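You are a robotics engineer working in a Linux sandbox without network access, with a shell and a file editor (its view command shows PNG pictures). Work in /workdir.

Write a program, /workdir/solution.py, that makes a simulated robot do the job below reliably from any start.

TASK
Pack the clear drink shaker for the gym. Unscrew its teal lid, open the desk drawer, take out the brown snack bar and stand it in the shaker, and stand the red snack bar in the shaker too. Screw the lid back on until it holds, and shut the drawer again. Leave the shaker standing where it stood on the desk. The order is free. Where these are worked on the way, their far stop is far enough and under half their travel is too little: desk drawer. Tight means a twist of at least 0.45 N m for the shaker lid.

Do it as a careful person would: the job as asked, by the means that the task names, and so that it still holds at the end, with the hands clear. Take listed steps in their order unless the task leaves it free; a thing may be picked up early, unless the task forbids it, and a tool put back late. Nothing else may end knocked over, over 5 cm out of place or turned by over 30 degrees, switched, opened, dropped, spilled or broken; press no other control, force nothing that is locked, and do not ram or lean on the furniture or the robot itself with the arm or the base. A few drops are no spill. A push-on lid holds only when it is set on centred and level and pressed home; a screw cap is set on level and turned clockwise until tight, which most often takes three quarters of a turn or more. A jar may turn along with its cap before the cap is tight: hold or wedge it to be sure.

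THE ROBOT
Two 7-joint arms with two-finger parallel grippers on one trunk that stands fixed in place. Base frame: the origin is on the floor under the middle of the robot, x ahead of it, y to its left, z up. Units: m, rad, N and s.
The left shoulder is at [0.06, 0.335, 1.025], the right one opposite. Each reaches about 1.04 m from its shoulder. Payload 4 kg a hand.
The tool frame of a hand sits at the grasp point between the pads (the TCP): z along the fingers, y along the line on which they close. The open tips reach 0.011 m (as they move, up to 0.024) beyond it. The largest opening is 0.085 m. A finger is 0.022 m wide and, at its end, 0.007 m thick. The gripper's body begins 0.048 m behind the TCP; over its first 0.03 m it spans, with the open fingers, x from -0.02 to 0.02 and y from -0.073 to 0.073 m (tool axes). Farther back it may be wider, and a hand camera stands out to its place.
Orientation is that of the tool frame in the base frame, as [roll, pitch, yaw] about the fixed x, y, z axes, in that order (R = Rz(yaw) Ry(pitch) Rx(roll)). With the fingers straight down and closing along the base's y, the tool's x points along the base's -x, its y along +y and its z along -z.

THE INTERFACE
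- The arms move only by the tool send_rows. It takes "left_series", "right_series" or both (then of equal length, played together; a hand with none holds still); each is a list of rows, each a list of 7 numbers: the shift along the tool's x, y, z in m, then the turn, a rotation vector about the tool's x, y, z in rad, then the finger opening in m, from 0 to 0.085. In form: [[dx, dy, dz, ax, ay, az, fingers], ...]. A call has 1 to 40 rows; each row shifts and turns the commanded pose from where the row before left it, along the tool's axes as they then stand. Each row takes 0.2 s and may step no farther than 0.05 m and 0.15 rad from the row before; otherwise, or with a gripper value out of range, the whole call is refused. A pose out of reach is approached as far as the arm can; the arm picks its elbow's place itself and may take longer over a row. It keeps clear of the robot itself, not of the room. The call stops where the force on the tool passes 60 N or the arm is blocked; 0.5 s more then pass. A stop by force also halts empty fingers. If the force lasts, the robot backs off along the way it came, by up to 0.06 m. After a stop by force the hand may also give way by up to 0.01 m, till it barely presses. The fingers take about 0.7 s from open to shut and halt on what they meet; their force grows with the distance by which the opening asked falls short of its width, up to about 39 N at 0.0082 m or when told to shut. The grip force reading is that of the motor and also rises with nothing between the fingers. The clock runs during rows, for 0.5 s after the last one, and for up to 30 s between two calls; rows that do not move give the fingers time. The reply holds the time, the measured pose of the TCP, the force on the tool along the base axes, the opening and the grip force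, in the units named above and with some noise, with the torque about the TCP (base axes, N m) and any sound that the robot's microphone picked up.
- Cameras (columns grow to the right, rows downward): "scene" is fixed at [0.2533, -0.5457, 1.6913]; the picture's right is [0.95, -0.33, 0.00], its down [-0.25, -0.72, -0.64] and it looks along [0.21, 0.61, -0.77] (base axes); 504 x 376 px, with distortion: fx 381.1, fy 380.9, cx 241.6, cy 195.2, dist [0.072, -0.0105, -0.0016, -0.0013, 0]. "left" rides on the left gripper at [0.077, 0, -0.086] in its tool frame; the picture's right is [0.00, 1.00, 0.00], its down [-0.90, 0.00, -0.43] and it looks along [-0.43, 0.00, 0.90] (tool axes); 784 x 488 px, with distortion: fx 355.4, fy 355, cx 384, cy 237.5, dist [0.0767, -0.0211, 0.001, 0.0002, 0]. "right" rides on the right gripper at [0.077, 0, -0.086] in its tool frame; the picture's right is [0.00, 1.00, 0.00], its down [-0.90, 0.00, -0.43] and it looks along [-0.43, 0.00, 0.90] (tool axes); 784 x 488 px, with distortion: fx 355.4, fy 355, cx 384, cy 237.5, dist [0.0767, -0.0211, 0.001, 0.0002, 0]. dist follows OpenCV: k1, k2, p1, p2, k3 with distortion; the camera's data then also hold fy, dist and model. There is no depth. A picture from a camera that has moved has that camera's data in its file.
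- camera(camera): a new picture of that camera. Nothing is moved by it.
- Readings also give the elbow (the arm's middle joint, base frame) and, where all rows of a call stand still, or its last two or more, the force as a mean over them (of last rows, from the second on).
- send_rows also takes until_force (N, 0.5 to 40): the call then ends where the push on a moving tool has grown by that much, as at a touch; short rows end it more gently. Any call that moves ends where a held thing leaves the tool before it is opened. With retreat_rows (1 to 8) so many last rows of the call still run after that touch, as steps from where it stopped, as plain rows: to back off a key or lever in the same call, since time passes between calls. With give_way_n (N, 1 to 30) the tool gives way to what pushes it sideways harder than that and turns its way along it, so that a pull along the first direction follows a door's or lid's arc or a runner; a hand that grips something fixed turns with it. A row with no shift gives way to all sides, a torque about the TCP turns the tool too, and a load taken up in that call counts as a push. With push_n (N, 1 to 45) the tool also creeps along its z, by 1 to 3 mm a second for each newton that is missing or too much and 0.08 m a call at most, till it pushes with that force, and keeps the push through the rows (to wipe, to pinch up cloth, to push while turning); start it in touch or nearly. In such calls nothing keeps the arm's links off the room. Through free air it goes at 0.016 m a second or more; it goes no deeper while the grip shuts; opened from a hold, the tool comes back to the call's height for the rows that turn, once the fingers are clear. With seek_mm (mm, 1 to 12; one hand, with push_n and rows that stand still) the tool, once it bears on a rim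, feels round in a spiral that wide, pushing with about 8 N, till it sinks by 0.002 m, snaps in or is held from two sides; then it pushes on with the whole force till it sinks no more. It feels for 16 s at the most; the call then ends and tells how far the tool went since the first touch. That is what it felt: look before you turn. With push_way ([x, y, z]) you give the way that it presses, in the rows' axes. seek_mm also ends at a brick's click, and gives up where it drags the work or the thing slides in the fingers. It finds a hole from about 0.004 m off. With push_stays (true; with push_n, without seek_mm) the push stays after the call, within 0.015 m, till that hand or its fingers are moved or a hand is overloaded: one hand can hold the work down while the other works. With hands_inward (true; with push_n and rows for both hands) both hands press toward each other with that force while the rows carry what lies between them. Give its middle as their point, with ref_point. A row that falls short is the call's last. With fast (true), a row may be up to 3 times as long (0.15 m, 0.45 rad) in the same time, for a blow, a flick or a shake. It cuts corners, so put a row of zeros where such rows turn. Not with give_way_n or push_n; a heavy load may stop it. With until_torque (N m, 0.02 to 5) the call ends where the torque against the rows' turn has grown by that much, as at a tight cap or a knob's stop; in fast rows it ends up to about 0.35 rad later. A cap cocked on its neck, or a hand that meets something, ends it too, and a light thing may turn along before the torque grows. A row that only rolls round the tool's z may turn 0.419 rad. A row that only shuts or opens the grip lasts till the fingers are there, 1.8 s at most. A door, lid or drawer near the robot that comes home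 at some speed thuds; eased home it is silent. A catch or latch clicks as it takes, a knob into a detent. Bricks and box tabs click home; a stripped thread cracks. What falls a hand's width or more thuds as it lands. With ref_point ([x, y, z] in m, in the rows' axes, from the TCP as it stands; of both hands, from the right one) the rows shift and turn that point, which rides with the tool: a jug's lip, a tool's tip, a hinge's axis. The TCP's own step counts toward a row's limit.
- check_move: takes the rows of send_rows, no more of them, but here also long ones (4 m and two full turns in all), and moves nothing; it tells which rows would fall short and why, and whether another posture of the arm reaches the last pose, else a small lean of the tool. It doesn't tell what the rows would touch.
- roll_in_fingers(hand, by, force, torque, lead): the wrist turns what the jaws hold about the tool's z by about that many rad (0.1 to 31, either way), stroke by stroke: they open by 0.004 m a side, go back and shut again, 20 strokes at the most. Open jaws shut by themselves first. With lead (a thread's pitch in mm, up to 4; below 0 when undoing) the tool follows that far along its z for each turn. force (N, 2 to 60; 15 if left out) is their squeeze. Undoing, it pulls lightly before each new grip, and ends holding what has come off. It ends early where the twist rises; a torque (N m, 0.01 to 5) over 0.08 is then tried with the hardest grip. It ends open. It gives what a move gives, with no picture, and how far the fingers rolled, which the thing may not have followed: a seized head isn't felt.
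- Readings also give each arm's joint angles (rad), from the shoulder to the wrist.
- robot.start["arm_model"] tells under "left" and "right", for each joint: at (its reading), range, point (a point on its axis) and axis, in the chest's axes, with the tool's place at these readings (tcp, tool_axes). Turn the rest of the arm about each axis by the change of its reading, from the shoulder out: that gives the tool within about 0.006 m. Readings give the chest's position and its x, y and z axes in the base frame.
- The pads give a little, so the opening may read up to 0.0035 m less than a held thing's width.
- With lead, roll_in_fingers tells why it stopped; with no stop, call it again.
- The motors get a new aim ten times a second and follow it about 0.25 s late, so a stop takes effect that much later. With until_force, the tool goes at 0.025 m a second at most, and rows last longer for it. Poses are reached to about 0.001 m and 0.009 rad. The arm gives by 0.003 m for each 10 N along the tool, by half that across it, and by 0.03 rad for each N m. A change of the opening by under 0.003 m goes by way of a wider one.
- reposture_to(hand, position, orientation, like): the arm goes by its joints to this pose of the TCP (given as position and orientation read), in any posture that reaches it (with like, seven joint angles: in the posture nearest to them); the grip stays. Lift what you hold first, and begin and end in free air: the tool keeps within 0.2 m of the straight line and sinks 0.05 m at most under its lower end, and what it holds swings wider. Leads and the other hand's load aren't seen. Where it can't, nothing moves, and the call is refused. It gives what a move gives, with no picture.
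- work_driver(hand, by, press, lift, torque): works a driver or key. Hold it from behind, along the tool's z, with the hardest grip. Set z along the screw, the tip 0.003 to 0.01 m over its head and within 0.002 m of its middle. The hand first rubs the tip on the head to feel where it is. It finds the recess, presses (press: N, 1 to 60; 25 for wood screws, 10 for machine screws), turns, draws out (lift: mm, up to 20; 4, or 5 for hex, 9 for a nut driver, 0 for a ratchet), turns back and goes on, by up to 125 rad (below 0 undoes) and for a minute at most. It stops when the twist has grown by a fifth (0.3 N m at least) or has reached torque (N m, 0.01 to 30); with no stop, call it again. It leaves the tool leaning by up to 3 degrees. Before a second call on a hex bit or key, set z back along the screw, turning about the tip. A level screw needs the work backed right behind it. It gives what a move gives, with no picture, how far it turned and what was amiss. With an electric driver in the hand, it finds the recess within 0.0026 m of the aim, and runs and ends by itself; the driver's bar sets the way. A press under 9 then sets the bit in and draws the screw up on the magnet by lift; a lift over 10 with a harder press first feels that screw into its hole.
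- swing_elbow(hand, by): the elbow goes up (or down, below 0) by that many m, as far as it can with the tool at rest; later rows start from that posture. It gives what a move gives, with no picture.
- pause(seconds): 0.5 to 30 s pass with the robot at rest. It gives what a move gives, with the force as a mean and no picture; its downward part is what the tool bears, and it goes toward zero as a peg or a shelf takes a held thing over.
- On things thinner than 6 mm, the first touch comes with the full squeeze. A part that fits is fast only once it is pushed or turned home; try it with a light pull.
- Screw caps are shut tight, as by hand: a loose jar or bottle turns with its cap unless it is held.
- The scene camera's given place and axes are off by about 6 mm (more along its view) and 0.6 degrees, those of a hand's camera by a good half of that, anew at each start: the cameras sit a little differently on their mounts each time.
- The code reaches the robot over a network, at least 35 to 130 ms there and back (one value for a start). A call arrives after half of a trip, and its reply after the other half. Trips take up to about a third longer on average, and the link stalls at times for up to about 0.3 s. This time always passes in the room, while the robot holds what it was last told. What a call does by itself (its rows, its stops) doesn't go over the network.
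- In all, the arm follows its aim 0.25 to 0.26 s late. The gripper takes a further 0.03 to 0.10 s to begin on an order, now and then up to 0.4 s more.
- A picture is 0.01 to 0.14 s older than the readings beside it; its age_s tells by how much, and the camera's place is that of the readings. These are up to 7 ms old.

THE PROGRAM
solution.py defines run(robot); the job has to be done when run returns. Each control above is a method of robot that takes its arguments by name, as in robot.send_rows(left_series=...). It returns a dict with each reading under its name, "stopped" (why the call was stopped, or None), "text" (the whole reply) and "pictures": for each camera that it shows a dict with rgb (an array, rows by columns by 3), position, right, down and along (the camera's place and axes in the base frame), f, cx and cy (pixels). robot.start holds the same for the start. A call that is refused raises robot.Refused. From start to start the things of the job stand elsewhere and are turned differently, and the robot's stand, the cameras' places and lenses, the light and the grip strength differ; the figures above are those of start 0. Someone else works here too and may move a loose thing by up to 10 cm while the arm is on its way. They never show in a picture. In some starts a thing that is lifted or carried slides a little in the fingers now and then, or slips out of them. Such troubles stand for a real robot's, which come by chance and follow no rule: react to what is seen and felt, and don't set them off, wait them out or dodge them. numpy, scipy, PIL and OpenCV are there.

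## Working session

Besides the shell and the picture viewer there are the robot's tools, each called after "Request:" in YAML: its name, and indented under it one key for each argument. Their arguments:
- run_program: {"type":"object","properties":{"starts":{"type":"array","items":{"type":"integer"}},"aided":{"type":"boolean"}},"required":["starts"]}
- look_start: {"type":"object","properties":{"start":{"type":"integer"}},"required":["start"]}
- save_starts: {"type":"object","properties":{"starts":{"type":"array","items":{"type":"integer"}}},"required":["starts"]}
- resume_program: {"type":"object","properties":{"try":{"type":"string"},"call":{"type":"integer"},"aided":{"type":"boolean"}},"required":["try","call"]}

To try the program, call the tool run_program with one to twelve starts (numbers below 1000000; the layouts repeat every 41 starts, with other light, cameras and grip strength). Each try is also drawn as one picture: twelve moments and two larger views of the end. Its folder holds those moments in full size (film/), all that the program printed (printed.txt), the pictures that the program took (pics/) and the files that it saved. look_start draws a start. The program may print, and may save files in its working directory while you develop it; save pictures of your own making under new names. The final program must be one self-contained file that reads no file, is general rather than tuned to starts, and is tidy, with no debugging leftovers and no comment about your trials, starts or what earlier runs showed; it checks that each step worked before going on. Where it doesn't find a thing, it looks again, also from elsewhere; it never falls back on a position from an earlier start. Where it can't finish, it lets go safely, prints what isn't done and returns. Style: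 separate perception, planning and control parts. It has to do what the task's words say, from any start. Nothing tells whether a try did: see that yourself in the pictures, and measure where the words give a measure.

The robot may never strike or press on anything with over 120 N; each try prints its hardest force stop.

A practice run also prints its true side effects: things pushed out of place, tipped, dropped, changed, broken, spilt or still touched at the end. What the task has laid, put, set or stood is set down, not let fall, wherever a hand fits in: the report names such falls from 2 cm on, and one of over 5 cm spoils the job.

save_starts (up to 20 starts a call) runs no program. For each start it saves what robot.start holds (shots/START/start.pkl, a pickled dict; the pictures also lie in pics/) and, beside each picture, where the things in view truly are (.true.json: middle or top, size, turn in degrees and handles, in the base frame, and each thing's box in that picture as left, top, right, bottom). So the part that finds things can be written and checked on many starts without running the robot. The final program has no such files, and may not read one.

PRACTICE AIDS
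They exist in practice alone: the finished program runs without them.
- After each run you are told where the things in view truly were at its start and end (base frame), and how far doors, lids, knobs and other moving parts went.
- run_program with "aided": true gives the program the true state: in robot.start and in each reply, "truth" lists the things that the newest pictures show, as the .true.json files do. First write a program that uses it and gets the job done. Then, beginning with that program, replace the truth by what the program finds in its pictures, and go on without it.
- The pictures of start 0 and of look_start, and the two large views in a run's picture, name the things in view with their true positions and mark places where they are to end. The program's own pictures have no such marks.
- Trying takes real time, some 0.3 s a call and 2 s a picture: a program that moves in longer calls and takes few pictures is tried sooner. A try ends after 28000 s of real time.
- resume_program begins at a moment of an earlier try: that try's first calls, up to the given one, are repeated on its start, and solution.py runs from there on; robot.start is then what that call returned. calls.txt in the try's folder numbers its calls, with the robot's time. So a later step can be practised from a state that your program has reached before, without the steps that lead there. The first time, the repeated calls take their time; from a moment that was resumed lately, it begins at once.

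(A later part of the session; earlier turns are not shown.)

View /workdir/pics/m.png

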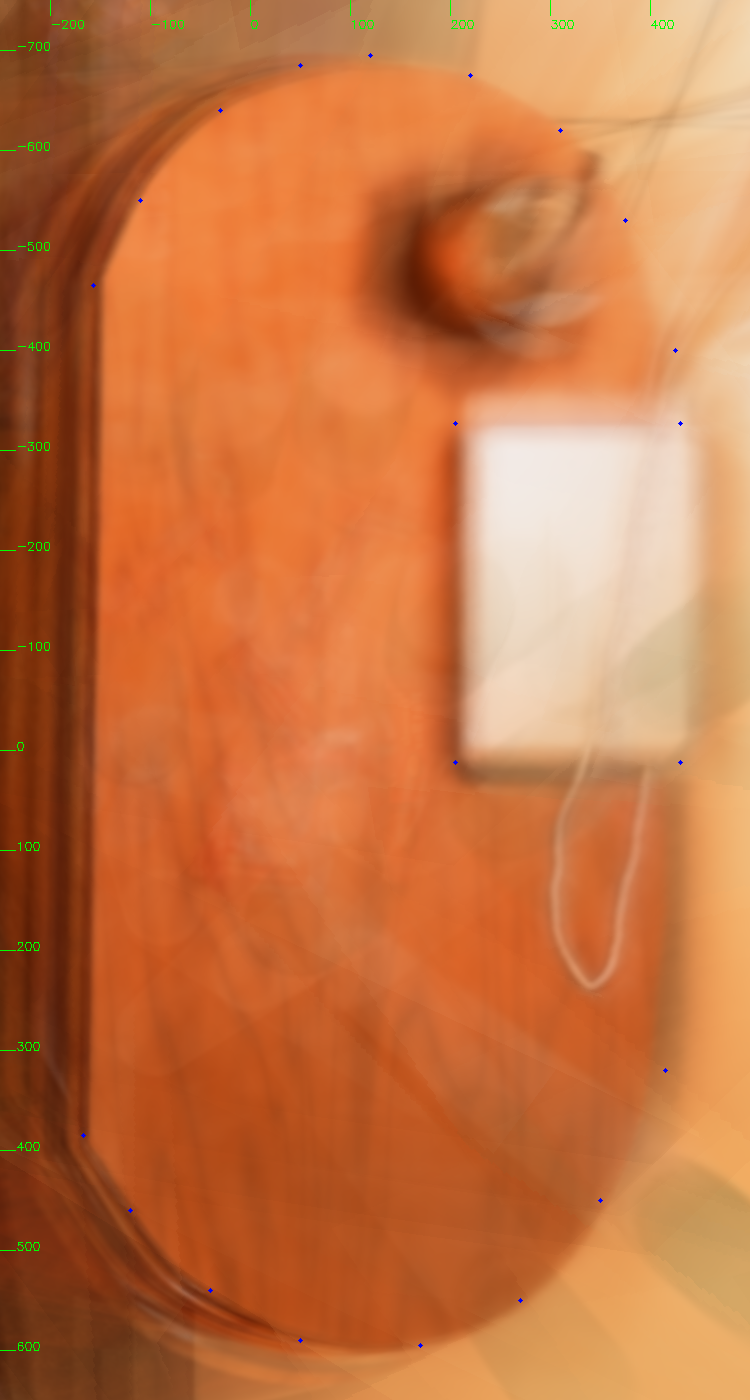

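```bash
cd /workdir && wc -l src/*.py dev/hook.py && cat src/a_head.py && cat src/b_see.py
```

```text
   138 src/a_head.py
   512 src/b_see.py
   402 src/c_plan.py
   156 src/d_ctrl.py
   781 src/e_job.py
    94 dev/hook.py
  2083 total
"""Pack two snack bars into a screw-top shaker with a two-armed robot.

Parts: geometry helpers, perception (pictures to places), planning (places to
arm postures and paths), control (paths to robot calls) and the job itself.
"""
import itertools

import cv2
import numpy as np
from scipy.spatial.transform import Rotation

HANDS = ("left", "right")
UP = np.array([0.0, 0.0, 1.0])
deg = np.radians

# The gripper (m).
WIDE = 0.085
CAMERA_PLACE, CAMERA_PITCH = (0.077, 0.0, -0.086), -0.445
PLATE = ((-0.12, -0.462, 0.69), (0.165, 0.462, 0.745))

# The things of the job (m).
SHAKER_RADIUS = 0.041
SHAKER_RIM = 0.168
SHAKER_WAIST = 0.075
LID_RADIUS = 0.0378
LID_HEIGHT = 0.020
LID_TOP = 0.171
RING_RADIUS, RING_THICK, RING_HEIGHT = 0.0376, 0.0016, 0.1472
BAR_LENGTH, BAR_WIDTH, BAR_THICK = 0.125, 0.034, 0.021
BAR_FIN = 0.018

# The desk, in its own frame: origin on the floor under the middle of the shut
# drawer, x into the desk, y to the left (m).
DESK_TOP = 0.780
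DESK_EDGE = -0.148
DESK_LIP = (-0.174, 0.728)
HANDLE = np.array([-0.179, -0.244, 0.660])
DRAWER_TRAVEL = 0.30
DRAWER_FLOOR = 0.646
DRAWER_RIM = 0.726
DRAWER_HALF = 0.30
DRAWER_FRONT = -0.157
DRAWER_BACK = 0.23
DRAWER_WALL = 0.025
LAMP = np.array([0.25, -0.51])
LAPTOP = np.array([(0.205, 0.012, 0.795), (0.205, -0.327, 0.795), (0.43, -0.327, 0.795), (0.43, 0.012, 0.795)])
DESK_OUTLINE = np.array([(x, y, DESK_TOP) for x, y in (
    (-0.167, 0.385), (-0.157, -0.465), (-0.11, -0.55), (-0.03, -0.64), (0.05, -0.685), (0.12, -0.695), (0.22, -0.675),
    (0.31, -0.62), (0.375, -0.53), (0.425, -0.40), (0.415, 0.32), (0.35, 0.45), (0.27, 0.55), (0.17, 0.595),
    (0.05, 0.59), (-0.04, 0.54), (-0.12, 0.46))])


class Trouble(Exception):
    """A step could not be done."""


# ================================================================ geometry

def unit(v):
    v = np.asarray(v, float)
    return v / np.linalg.norm(v, axis=-1, keepdims=True)


def turn(vector):
    return Rotation.from_rotvec(vector).as_matrix()


def turn_of(matrix):
    return Rotation.from_matrix(matrix).as_rotvec()


def pose(position=(0, 0, 0), axes=None):
    frame = np.eye(4)
    frame[:3, 3] = position
    if axes is not None:
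        frame[:3, :3] = axes
    return frame


def spin(x=0.0, y=0.0, z=0.0):
    return pose(axes=turn([x, y, z]))


def inverse(frame):
    return np.linalg.inv(frame)


def carry(frame, points):
    """Points given in a frame, in that frame's parent."""
    return np.asarray(points, float) @ frame[:3, :3].T + frame[:3, 3]


def shifted(frame, by):
    """The frame moved along the base axes."""
    return pose(frame[:3, 3] + by, frame[:3, :3])


def backed(frame, distance):
    """A tool pose drawn back along the fingers."""
    return frame @ pose([0, 0, -distance])


def heading(vector):
    return float(np.arctan2(vector[1], vector[0]))


def level(angle):
    return np.array([np.cos(angle), np.sin(angle), 0.0])


def wrap(angle, period=2 * np.pi):
    return (angle + period / 2) % period - period / 2


def aim(azimuth, tilt, roll=0.0):
    """Tool axes with the fingers tilted from straight down toward an azimuth; at roll 0 the camera is on top."""
    z = np.sin(tilt) * level(azimuth) - np.cos(tilt) * UP
    y = level(azimuth - np.pi / 2)
    return np.column_stack([np.cross(y, z), y, z]) @ turn([0, 0, roll])


def gap(a, b):
    """Distance and angle between two frames."""
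    return np.linalg.norm(a[:3, 3] - b[:3, 3]), np.linalg.norm(turn_of(a[:3, :3].T @ b[:3, :3]))


def blend(a, b, share):
    """The frames that lie a share of the way from a to b; also for stacks of frames."""
    swing = turn_of(np.swapaxes(a[..., :3, :3], -1, -2) @ b[..., :3, :3])
    out = a + share * (b - a)
    out[..., :3, :3] = a[..., :3, :3] @ turn(share * swing)
    return out


def ring(radius, z=0.0, count=48):
    angle = np.linspace(0, 2 * np.pi, count, endpoint=False)
    return np.column_stack([radius * np.cos(angle), radius * np.sin(angle), np.full(count, z)])


# ================================================================ perception

def sample(image, pixels):
    spots = pixels.astype(np.float32).reshape(-1, pixels.shape[-2], 2)
    parts = [cv2.remap(image, spots[i:i + 30000], None, cv2.INTER_LINEAR) for i in range(0, len(spots), 30000)]
    return np.concatenate(parts).reshape(pixels.shape[:-1] + image.shape[2:])


def disc(size):
    return cv2.getStructuringElement(cv2.MORPH_ELLIPSE, (int(size) | 1,) * 2)


class View:
    """A picture, its camera, and the part of it that the robot does not hide."""

    def __init__(self, picture, correction=np.eye(4)):
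        self.rgb = cv2.GaussianBlur(picture["rgb"].astype(np.float32), (0, 0), 0.7)
        self.place = carry(correction, picture["position"])
        self.axes = np.array([picture[name] for name in ("right", "down", "along")]) @ correction[:3, :3].T
        self.focal = np.array([picture["f"], picture.get("fy", picture["f"])])
        self.centre = np.array([picture["cx"], picture["cy"]])
        self.lens = picture.get("dist", np.zeros(5))
        self.clear = np.ones(self.rgb.shape[:2], np.float32)

    def project(self, points):
        local = (points - self.place) @ self.axes.T
        x, y = np.moveaxis(local[..., :2] / np.maximum(local[..., 2:], 1e-4), -1, 0)
        k1, k2, p1, p2, k3 = self.lens
        r = np.minimum(x * x + y * y, 2.0)
        gain = 1 + r * (k1 + r * (k2 + r * k3)) + 2 * (p1 * y.clip(-2, 2) + p2 * x.clip(-2, 2))
        return np.clip(np.stack([x * gain + p2 * r, y * gain + p1 * r], -1), -30, 30) * self.focal + self.centre

    def hide(self, points):
        """Leave out what lies behind a convex body."""
        points = points[(points - self.place) @ self.axes[2] > 0.01]
        if len(points) > 2:
            cv2.fillConvexPoly(self.clear, cv2.convexHull(self.project(points).round().astype(np.int32)), 0.0)

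    def hide_balls(self, balls):
        for *centre, radius in balls:
            self.hide(centre + 1.05 * radius * unit(lattice((1, 1, 1), 1)[1:]))


class Plan:
    """A view redrawn on a rectangle in the level plane of a frame, as if seen from above."""

    def __init__(self, view, frame, low, high, pitch):
        self.frame, self.low, self.pitch = frame, np.array(low), pitch
        self.eye = carry(inverse(frame), view.place)
        x, y = np.meshgrid(*(np.arange(a, b, pitch) for a, b in zip(low, high)))
        self.spots = np.dstack([x, y, np.zeros_like(x)])
        pixels = view.project(carry(frame, self.spots))
        self.rgb, self.clear = sample(view.rgb, pixels), np.float32(sample(view.clear, pixels) > 0.99)

    def project(self, points):
        ray = carry(inverse(self.frame), points) - self.eye
        return ((self.eye - ray * self.eye[2] / np.minimum(ray[..., 2:], -1e-3))[..., :2] - self.low) / self.pitch

    def crossings(self, height):
        """Where the lines of sight to the spots pass a height above the floor."""
        share = min(1.0, (height - self.frame[2, 3]) / self.eye[2])
        return np.moveaxis(self.spots + share * (self.eye - self.spots), -1, 0)[:2]

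    def covered(self, body):
        """The part of the plan that a convex body covers."""
        hull = cv2.convexHull(self.project(body).round().astype(np.int32))
        return cv2.fillConvexPoly(np.zeros_like(self.clear), hull, 1.0)


def nudged(frame, moves):
    """The frame after each of some moves (a shift and a turn, in its own axes)."""
    steps = np.tile(np.eye(4), (len(moves), 1, 1))
    steps[:, :3, :3], steps[:, :3, 3] = turn(moves[:, 3:]), moves[:, :3]
    return frame @ steps


def lattice(steps, counts):
    """All moves of up to so many steps either way along each axis whose step is not zero; the first is no move."""
    counts = np.broadcast_to(counts, len(steps)) * np.not_equal(steps, 0)
    return np.array(list(itertools.product(*(sorted(range(-n, n + 1), key=abs) for n in counts)))) * np.array(steps)


def settle(frame, score, steps, counts=2):
    """Move a frame to where a score is highest: over a lattice of moves first, and on by ever smaller steps."""
    moves = lattice(steps, counts)
    for size in (1, 0.5, 0.5, 0.25, 0.25, 0.125):
        trials = nudged(frame, moves)
        frame = trials[score(trials).argmax()]
        moves = size * lattice(steps, 1)
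    return frame


def carry_all(frames, points):
    return points @ np.swapaxes(frames[:, :3, :3], 1, 2) + frames[:, None, :3, 3]


class Edges:
    """Spots along straight edges of a thing, each with its outward direction in one view."""

    def __init__(self, view, frame, starts, ends, spacing=5.0):
        def pixels(points):
            return view.project(carry(frame, points))

        counts = np.clip(np.linalg.norm(pixels(ends) - pixels(starts), axis=1) / spacing, 1, 40).astype(int)
        runs = np.repeat(ends - starts, counts, axis=0)
        shares = np.concatenate([(np.arange(count) + 0.5) / count for count in counts])
        self.points = np.repeat(starts, counts, axis=0) + runs * shares[:, None]
        self.normals = unit(pixels(self.points + 0.01 * runs) - pixels(self.points) + 1e-9)[:, ::-1] * [-1, 1]
        self.view = view

    @classmethod
    def around(cls, view, frame, corners):
        """The edges of a level polygon whose corners run anticlockwise."""
        return cls(view, frame, corners, np.roll(corners, -1, axis=0))

    @classmethod
    def silhouette(cls, view, frame, body):
        """The outline of a convex body."""
        pixels = view.project(carry(frame, body)).astype(np.float32)
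        return cls.around(view, frame, body[cv2.convexHull(pixels, clockwise=True, returnPoints=False)[:, 0]])

    def contrast(self, image, frames, reach, ways=None):
        """For each frame and spot, how much higher the image is just inside than just outside; nan where hidden."""
        pixels, ways = self.view.project(carry_all(frames, self.points)), self.normals if ways is None else ways
        inner, outer = pixels - reach * ways, pixels + reach * ways
        step = sample(image, inner) - sample(image, outer)
        if image.ndim == 3:
            step = np.linalg.norm(step, axis=-1)
        return np.where(sample(self.view.clear, inner) * sample(self.view.clear, outer) > 0.99, step, np.nan)

    def match(self, image, reach, scale):
        """A score for frames: how many of the spots show a contrast of about this scale."""
        return lambda frames: np.nansum(np.tanh(self.contrast(image, frames, reach).clip(0) / scale), axis=1)

    def facing(self, ways):
        """For each spot and each of some directions in the view, how far the spot belongs to that side."""
        return np.clip(self.normals @ unit(ways).T, 0, None) ** 8

    def strict_match(self, image, reach, scale, sides, weights):
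        """A score from 0 to 1, for which an edge must run the right way and each side of the thing must show."""
        shares, ways = sides / (sides.sum(0) + 1e-9), (self.normals, self.normals[:, ::-1] * [-1, 1])

        def score(frames):
            across, along = (self.contrast(image, frames, reach, way) for way in ways)
            shown = np.nan_to_num(np.tanh((across - np.abs(along)).clip(0) / scale), nan=0.3) @ shares
            return np.exp(np.average(np.log(shown + 0.1), axis=1, weights=weights)) - 0.1
        return score


def box(x, y, z):
    return np.array(list(itertools.product(x, y, z)))


def finger_bodies(width):
    """Convex bodies, in the tool frame, that cover the fingers and the palm."""
    inner, tip = width / 2 - 0.001, tip_reach(width) + 0.001
    pad = box((-0.012, 0.012), (inner, inner + 0.011), (tip - 0.04, tip))
    heel = box((-0.014, 0.016), (inner, inner + 0.021), (tip - 0.036,))
    back = np.vstack([heel, box((-0.008, 0.008), (inner + 0.016,), (tip - 0.006,))])
    link = np.vstack([heel, box((-0.02, 0.02), (0.008, 0.058 + 0.2 * width), (-0.06,))])
    palm = box((-0.02, 0.034), (0, 0.03), (-0.07, -0.058))
    return [body * [1, side, 1] for side in (1, -1) for body in (pad, back, link, palm)]


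# Straight edges of a fully open finger's pad, in the tool frame: start and end of each.
PAD_EDGES = np.array([
    [(0.011, 0.0442, -0.026), (0.011, 0.0442, 0.006)], [(0.011, 0.0493, -0.026), (0.011, 0.0493, 0.006)],
    [(0.011, 0.0445, -0.0264), (0.011, 0.049, -0.0264)], [(0.011, 0.0435, 0.0079), (0.011, 0.0485, 0.0079)],
    [(-0.011, 0.0427, -0.02), (-0.011, 0.0427, 0.005)], [(-0.006, 0.0425, 0.0108), (0.007, 0.0425, 0.0108)]])


class Eye:
    """A hand's camera, which learns how it sits on its mount from the finger pads in its pictures."""

    def __init__(self):
        self.correction, self.match = np.eye(4), 0.45

    def calibrate(self, picture, tool):
        view, ahead = View(picture), spin(y=CAMERA_PITCH)
        pads = carry(inverse(ahead), np.vstack([PAD_EDGES, PAD_EDGES * [1, -1, 1]]))
        edges = Edges(view, tool @ ahead, pads[:, 0], pads[:, 1], spacing=3.0)
        seen = settle(tool @ ahead, edges.match(view.rgb, 2.5, 60), (0.0013, 0.0012, 0.002, 0, 0, 0), 7)
        match = edges.match(view.rgb, 1.3, 60)
        seen = settle(seen, match, (0.0004, 0.0004, 0.0007, 0, 0, 0.004), 3)
        share = match(seen[None])[0] / len(edges.points)
        if share > self.match:
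            self.correction, self.match = ahead @ inverse(seen) @ tool, share

    def view(self, picture, tool, width):
        if width > WIDE - 0.001 and self.match < 0.8:
            self.calibrate(picture, tool)
        view = View(picture, tool @ self.correction @ inverse(tool))
        for body in finger_bodies(width):
            view.hide(carry(tool, body))
        return view


# ---------------------------------------------------------------- the desk

def woodiness(rgb):
    return rgb[..., 0] - rgb[..., 1]


def squared_up(views, desk):
    """The desk's frame, turned so that the lines of its front edge run along y."""
    turns, sharpness = deg(np.arange(-4, 4.01, 0.1)), []
    for yaw in turns:
        edge = shifted(desk @ pose([DESK_EDGE, -0.04, 0]) @ spin(z=yaw), DESK_TOP * UP)
        plans = [Plan(view, edge, (-0.07, -0.4), (0.03, 0.4), 0.002) for view in views]
        steps = [np.tanh(np.diff(np.log(plan.rgb[..., 0] + 10)) / 0.15) * plan.clear[:, 1:] * plan.clear[:, :-1]
                 for plan in plans]
        sharpness.append(sum(np.sum(step.mean(0) ** 2) for step in steps))
    return desk @ spin(z=turns[np.argmax(sharpness)])


def find_desk(views):
    """The desk's frame, from the outline of its red wooden top and of the laptop on it, or None."""
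    pitch, half = 0.01, 90
    plans = [Plan(view, pose(DESK_TOP * UP), (-0.1, -1.5), (2.0, 1.8), pitch) for view in views]
    seen = sum(plan.clear for plan in plans)
    wood = sum(woodiness(plan.rgb) * plan.clear for plan in plans) / np.maximum(seen, 1)
    vote = np.float32(np.tanh(6 * (wood / max(1.0, np.percentile(wood[seen > 0], 97)) - 0.62)) * (seen > 0))
< truncated lines 370-390 >
...------------------------------------------ the shaker and its lid

LID_BODY = np.vstack([ring(LID_RADIUS, z) for z in (0.0, LID_HEIGHT)])
CAPPED_BODY = np.vstack([ring(RING_RADIUS, RING_HEIGHT - RING_THICK / 2), ring(LID_RADIUS, LID_TOP)])


def tealness(rgb):
    """0 on wood, a half on white or grey, 1 on the lid's teal."""
    red, green = rgb[..., 0], rgb[..., 1]
    return np.clip(0.5 + 2 * (green - red) / (green + red + 20), 0, 1)


def dark_tealness(rgb):
    return tealness(rgb) + 1 - rgb[..., 0] / 255


def near_arc(radius, z, spread=70, count=7):
    """Points on the side of a circle that faces -x."""
    return np.array([-radius * level(angle) + z * UP for angle in deg(np.linspace(-spread, spread, count))])


def facing_frames(view, desk, height, near):
    """Frames at a height all over the desk, or around a place on it, with x pointing away from the camera."""
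    middle = (0.1, -0.05) if near is None else carry(inverse(desk), near[:3, 3])[:2]
    half = (0.27, 0.65) if near is None else (0.14, 0.14)
    x, y = np.meshgrid(*(np.arange(m - h, m + h, 0.005 if near is None else 0.003) for m, h in zip(middle, half)))
    places = carry(desk, np.column_stack([x.ravel(), y.ravel(), np.full(x.size, height)]))
    away = places - view.place
    moves = np.column_stack([places, np.zeros((x.size, 2)), np.arctan2(away[:, 1], away[:, 0])])
    return nudged(np.eye(4), moves[np.hypot(away[:, 0], away[:, 1]) > 0.02])


def values_at(view, image, frames, points):
    return sample(image * view.clear, view.project(carry_all(frames, points)))


def teal_share(view, frames, points):
    """1 where the points are teal on the whole, less where they are as red as the wood."""
    return np.clip(5 * values_at(view, cv2.dilate(tealness(view.rgb), disc(3)), frames, points).mean(1) - 1.1, 0, 1)


def lid_likeness(view, frames):
    """How well a dark teal band, with nothing like it beside or below, stands on each frame; the top may glare."""
    tone = np.clip(2 * dark_tealness(view.rgb) - 1.6, 0, 1)
    ribs = np.vstack([near_arc(LID_RADIUS, z, 72) for z in (0.004, 0.012)])
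    band, top, beside, below = (values_at(view, tone, frames, points).mean(1) for points in (
        ribs, ring(0.03, LID_HEIGHT, 8), np.vstack([near_arc(LID_RADIUS + 0.007, z, 80, 2) for z in (0.004, 0.012)]),
        near_arc(LID_RADIUS + 0.006, -0.01, 40)))
    return (0.85 * band + 0.15 * top - 0.6 * beside - 0.4 * below) * teal_share(view, frames, ribs)


def line_likeness(view, frames, margin, spread):
    """How well a thin teal line runs along the near side of a ring on each frame."""
    tone = cv2.dilate(dark_tealness(view.rgb), disc(3))
    on, above, below = (values_at(view, tone, frames, near_arc(RING_RADIUS - 0.8 * z, z, spread, 9))
                        for z in (0, margin, -margin))
    line = np.tanh((on - np.maximum(above, below)).clip(0) / 0.3).mean(1)
    return line * teal_share(view, frames, near_arc(RING_RADIUS, 0, spread))


def ring_likeness(view, frames):
    """How well such a line runs on each frame and also ends where the ring does."""
    tone = cv2.dilate(dark_tealness(view.rgb), disc(3))
    on, *beyond = (values_at(view, tone, frames, near_arc(RING_RADIUS + out, z, 72, 2))
                   for out, z in ((0, 0), (0.005, 0), (0.005, 0.001), (0.005, -0.001)))
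    ends = np.tanh((on - np.max(beyond, axis=0)).clip(0) / 0.3).mean(1)
    return line_likeness(view, frames, 0.005, 72) * (0.6 + 0.4 * ends)


def likeliest(views, likeness, desk, height, near):
    """The highest likeness, and the view and the frame that have it."""
    options = []
    for view in views:
        frames = facing_frames(view, desk, height, near)
        if near is not None:
            frames = np.concatenate([frames @ pose(z * UP) for z in (0, 0.0015, -0.0015)])
        scores = likeness(view, frames)
        options.append((scores.max(), view, frames[scores.argmax()]))
    return max(options, key=lambda option: option[0])


def body_match(view, frame, reach, body):
    """A score for frames near this one: how well a teal body's outline shows, at its sides and its foot above all."""
    right, down = np.diff(view.project(carry(frame, body[0, 2] * UP + [(0, 0.01, 0), (0, 0, 0), (0, 0, -0.01)])), axis=0)
    edges = Edges.silhouette(view, frame, body)
    sides = edges.facing(np.array([right, -right, down, -down]) + 1e-9)
    return edges.strict_match(dark_tealness(view.rgb), reach, 0.4, sides, (1, 1, 1, 0.3))


def ring_match(view, frame, reach, height):
    """The same for the ring at a height over the frame: its dark lower edge, and its two ends, which may glare."""
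    distance = np.linalg.norm(carry(inverse(frame), view.place)[:2])
    arc = near_arc(RING_RADIUS, height - RING_THICK / 2, np.degrees(np.arccos(min(0.8, RING_RADIUS / distance))), 16)
    low, high = (arc[[0, -1]] + share * RING_THICK * UP for share in (0.3, 1.1))
    foot = Edges(view, frame, arc[:-1], arc[1:], spacing=4.0)
    ends = Edges(view, frame, np.array([high[0], low[1]]), np.array([low[0], high[1]]), spacing=1.0)
    zones = np.digitize(foot.points[:, 1] / arc[0, 1], (-0.8, -0.45, 0.45, 0.8))
    foot = foot.strict_match(dark_tealness(view.rgb), reach, 0.4, np.eye(5)[zones], np.ones(5))
    ends = ends.strict_match(view.rgb, reach, 50, np.eye(2)[np.int32(ends.points[:, 1] > 0)], np.ones(2))
    return lambda frames: foot(frames) * (0.5 + 0.5 * ends(frames))


def fit_outline(view, frame, matcher, shape, steps, counts):
    """Fit an outline to a view; gives the frame and the match."""
    frame = settle(frame, matcher(view, frame, 1.8, shape), steps, counts)
    match = matcher(view, frame, 1.4, shape)
    frame = settle(frame, match, np.multiply(steps, 0.5), 1)
    return frame, match(frame[None])[0]


def find_shaker(views, desk, capped, near=None):
    """The frame of the shaker standing on the desk, from its teal lid or the teal ring round its neck, or None."""
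    likeness, height = (lid_likeness, LID_TOP - LID_HEIGHT) if capped else (ring_likeness, RING_HEIGHT)
    score, view, frame = likeliest(views, likeness, desk, DESK_TOP + height, near)
    close = np.linalg.norm(frame[:3, 3] - view.place) < 0.35
    steps = (0.002, 0.0008, 0.0006, 0, 0, 0) if close else (0.003, 0.002, 0, 0, 0, 0)
    frame[2, 3] = DESK_TOP
    frame, match = fit_outline(view, frame, *((body_match, CAPPED_BODY) if capped else (ring_match, RING_HEIGHT)),
                               steps, (12, 6, 6, 0, 0, 0))
    LOG["shaker"] = score, match, frame[2, 3] - DESK_TOP
    return pose([*frame[:2, 3], DESK_TOP]) if score > 0.45 and match > 0.25 else None


def shaker_in_fingers(view, guess, held):
    """The frame of the shaker between the fingers of the hand that took the view (or None), and whether it is capped.

    Standing, it may be a little off along the desk; held, it may have slid along its axis or swung between the pads.
    """
    waist, height = guess @ pose(SHAKER_WAIST * UP), RING_HEIGHT - SHAKER_WAIST
    facing = spin(z=heading(-carry(inverse(waist), view.place)))
    steps, counts = (((0, 0.0007, 0.0004, 0, 0.01, 0), (0, 5, 50, 0, 17, 0)) if held else
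                     ((0.0007, 0.0007, 0.0004, 0, 0, 0), (24, 9, 8, 0, 0, 0)))
    trials = nudged(waist @ facing, lattice(steps, counts))
    line = line_likeness(view, trials @ pose(height * UP), 0.002, 45)
    likely = trials[np.argsort(-line)[:4000]][:np.sum(line >= 0.8 * line.max())]
    waist = likely[ring_match(view, waist @ facing, 2.5, height)(likely).argmax()]
    waist, match = fit_outline(view, waist, ring_match, height, np.multiply(steps, 0.5), 3)
    band = values_at(view, dark_tealness(view.rgb), waist[None], near_arc(LID_RADIUS, height + 0.0075, 60))
    LOG["held"] = line.max(), match
    frame = waist @ inverse(facing) @ pose(-SHAKER_WAIST * UP)
    return frame if line.max() > 0.6 and match > 0.2 else None, bool(np.median(band) > 1.15)


def find_lid(views, desk, near=None):
    """The frame of the lid lying on the desk, or None."""
    score, view, frame = likeliest(views, lid_likeness, desk, DESK_TOP, near)
    frame, match = fit_outline(view, frame, body_match, LID_BODY, (0.001, 0.001, 0, 0, 0, 0), 9)
    LOG["lid"] = score, match
    return pose(frame[:3, 3]) if score > 0.4 and match > 0.3 else None


# ---------------------------------------------------------------- the bars

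BAR_BODY = np.vstack([box((-0.0625, 0.0625), (-0.016, 0.016), (0,)),
                      box((-0.043, 0.043), (-0.017, 0.017), (-0.007, 0.007)),
                      box((-0.04, 0.04), (-0.012, 0.012), (-0.0105, 0.0105))])
BAR_FACE = box((-0.04, 0.04), (-0.011, 0.011), (0.0105,))


def hue(rgb):
    """0 for red, 1 for yellow; white glare leaves it as it is."""
    return np.clip((rgb[..., 1] - rgb[..., 2]) / (np.maximum(rgb[..., 0] - rgb[..., 2], 0) + 8), 0, 0.6)


def red_relief(plan):
    """From 0 on the wood to 1 on the red wrapper, its lettering wiped out."""
    hues = hue(plan.rgb)
    wood = min(0.33, np.median(hues[plan.clear > 0]))
    red = np.clip(1.4 - 1.5 * hues / wood, 0, 1) * np.clip(woodiness(plan.rgb) / 30 - 1, 0, 1)
    return cv2.morphologyEx(red, cv2.MORPH_CLOSE, disc(0.01 / plan.pitch)) * plan.clear


def dark_relief(plan):
    """By how much each spot is darker than the wood around it, or redder than the drawer's, lettering wiped out."""
    if plan.frame[2, 3] > DESK_TOP:
        tone = -1.5 * np.log(plan.rgb[..., 0] + 10)
    else:
        tone = -np.log(plan.rgb[..., 1] + 10) - 2 * hue(plan.rgb)
    tone = cv2.morphologyEx(tone, cv2.MORPH_CLOSE, disc(0.007 / plan.pitch))
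    coarse = cv2.blur(np.where(plan.clear > 0, tone, 0), (3, 3))[::3, ::3]
    ground = cv2.morphologyEx(coarse, cv2.MORPH_OPEN, disc(0.03 / plan.pitch))
    return (tone - cv2.resize(ground, None, fx=3, fy=3)[:len(tone), :tone.shape[1]]).clip(0) * plan.clear


def lettering(plan):
    """High on small light marks."""
    return cv2.morphologyEx(np.log(plan.rgb[..., 1] + 10), cv2.MORPH_TOPHAT, disc(0.012 / plan.pitch)) * plan.clear


def surface_plan(view, room, surface, near):
    """The desk's top or the drawer's floor, or the part around a place, with all left out that hides it."""
    front = DRAWER_FRONT + DRAWER_WALL - room.pulled
    low, high = ((-0.17, -0.7), (0.43, 0.6)) if surface == DESK_TOP else ((front, -DRAWER_HALF), (0.05, DRAWER_HALF))
    if near is not None:
        middle = carry(inverse(room.desk), near[:3, 3])[:2]
        low, high = middle - 0.2, middle + 0.2
    plan = Plan(view, shifted(room.desk, (surface + BAR_THICK / 2) * UP), low, high, 0.0015)
    if surface == DESK_TOP:
        lamp = np.vstack([ring(0.12, z) + [*LAMP, 0] for z in (DESK_TOP, DESK_TOP + 0.02)])
        plan.clear *= plan.covered(carry(room.desk, DESK_OUTLINE * [0.96, 0.99, 1])) * (1 - plan.covered(carry(room.desk, lamp)))
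        plan.clear *= 1 - cv2.dilate(plan.covered(carry(room.desk, LAPTOP)), disc(0.03 / plan.pitch))
        for name in room.things.keys() & {"shaker", "lid"}:
            plan.clear *= 1 - plan.covered((room.things[name][:, None, :3] + room.things[name][:, None, 3:] * 1.1
                                            * unit(lattice((1, 1, 1), 1)[1:])).reshape(-1, 3))
    else:
        for height in (surface + BAR_THICK / 2, DRAWER_RIM):
            x, y = plan.crossings(height)
            plan.clear *= (x > front + 0.003) & (np.abs(y) < DRAWER_HALF - 0.003) & (x < DRAWER_BACK - room.pulled)
        for height in (DESK_LIP[1] + 0.004, DESK_TOP):
            plan.clear *= plan.crossings(height)[0] < DESK_LIP[0] + 0.002
    return plan


def bar_candidates(plan, evidence):
    """The few frames at which a patch of a bar's size stands out most from the surface around it."""
    evidence, pitch, half = cv2.blur(evidence, (3, 3))[::2, ::2], 2 * plan.pitch, 32
    x, y = np.meshgrid(*[pitch * np.arange(-half, half + 1)] * 2)
    yaws, scores = deg(np.arange(0, 180, 10)), []
    for yaw in yaws:
        along, across = np.abs(x * np.cos(yaw) + y * np.sin(yaw)), np.abs(y * np.cos(yaw) - x * np.sin(yaw))
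        inside = (along < 0.056) & (across < 0.016)
        beside = (along < 0.056) & (across > 0.026) & (across < 0.042)
        beyond = (along > 0.07) & (along < 0.09) & (across < 0.02)
        pattern = inside / inside.sum() - 0.5 * beside / beside.sum() - 0.5 * beyond / beyond.sum()
        scores.append(cv2.filter2D(evidence, -1, np.float32(pattern), borderType=cv2.BORDER_CONSTANT))
    best, turned = np.max(scores, axis=0), np.argmax(scores, axis=0)
    for _ in range(3):
        row, column = np.unravel_index(best.argmax(), best.shape)
        if best[row, column] > 0.15:
            yield best[row, column], plan.frame @ pose(plan.spots[2 * row, 2 * column]) @ spin(z=yaws[turned[row, column]])
        cv2.circle(best, (int(column), int(row)), int(0.05 / pitch), 0.0, -1)


def fit_bar(plan, relief, frame, near):
    """Fit a bar's outline to a plan, leaning a little toward where it was; gives the frame and the match."""
    def familiar(frames):
        return 0.0 if near is None else 0.06 * np.exp(-np.sum((frames[:, :2, 3] - near[:2, 3]) ** 2, axis=1) / 0.012 ** 2)

    for reach, step, count in ((2.5, 0.002, 6), (1.3, 0.001, 2)):
        along, across = (inverse(plan.frame) @ frame)[:2, :2].T
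        edges = Edges.silhouette(plan, frame, BAR_BODY)
        sides = edges.facing([across, -across, along, -along])
        match = edges.strict_match(relief, reach, 0.15 * reach, sides, (1, 1, 0.4, 0.4))
        frame = settle(frame, lambda frames: match(frames) + familiar(frames), (1.5 * step, step, 0, 0, 0, 15 * step), count)
    return frame, match(frame[None])[0]


def find_bar(views, room, name, surface, near=None, lenient=False):
    """The frame of the red or the brown bar lying on a surface, or None; its x keeps close to that of near."""
    red = name == "red bar"
    options = []
    for view in views:
        plan = surface_plan(view, room, surface, near)
        if plan.clear.sum() * plan.pitch ** 2 < 0.01:
            continue
        relief, letters = (red_relief if red else dark_relief)(plan), lettering(plan)
        evidence = 0.6 * np.tanh(relief / 0.5) + 0.5 * np.tanh(cv2.blur(letters, (5, 5)) / 0.15)
        for likeness, frame in bar_candidates(plan, evidence):
            frame, match = fit_bar(plan, relief, frame, near)
            face, whole = (plan.covered(carry(frame, body)) * plan.clear > 0 for body in (BAR_FACE, 0.8 * BAR_BODY))
            if face.sum() > 100:
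                options.append((2 * likeness + match + 3 * min(letters[face].mean(), 0.2), frame, likeness, np.percentile(hue(plan.rgb[whole]), 30)))
    LOG["bar"] = options
    options = [option for option in options if (option[3] < 0.2) == red]
    score, frame = max(options, key=lambda option: option[0], default=(0, None))[:2]
    if score < (1.2 if red else 2.0) - 0.4 * lenient:
        return None
    return frame @ spin(z=np.pi) if near is not None and frame[:3, 0] @ near[:3, 0] < 0 else frame
LOG = {}
```

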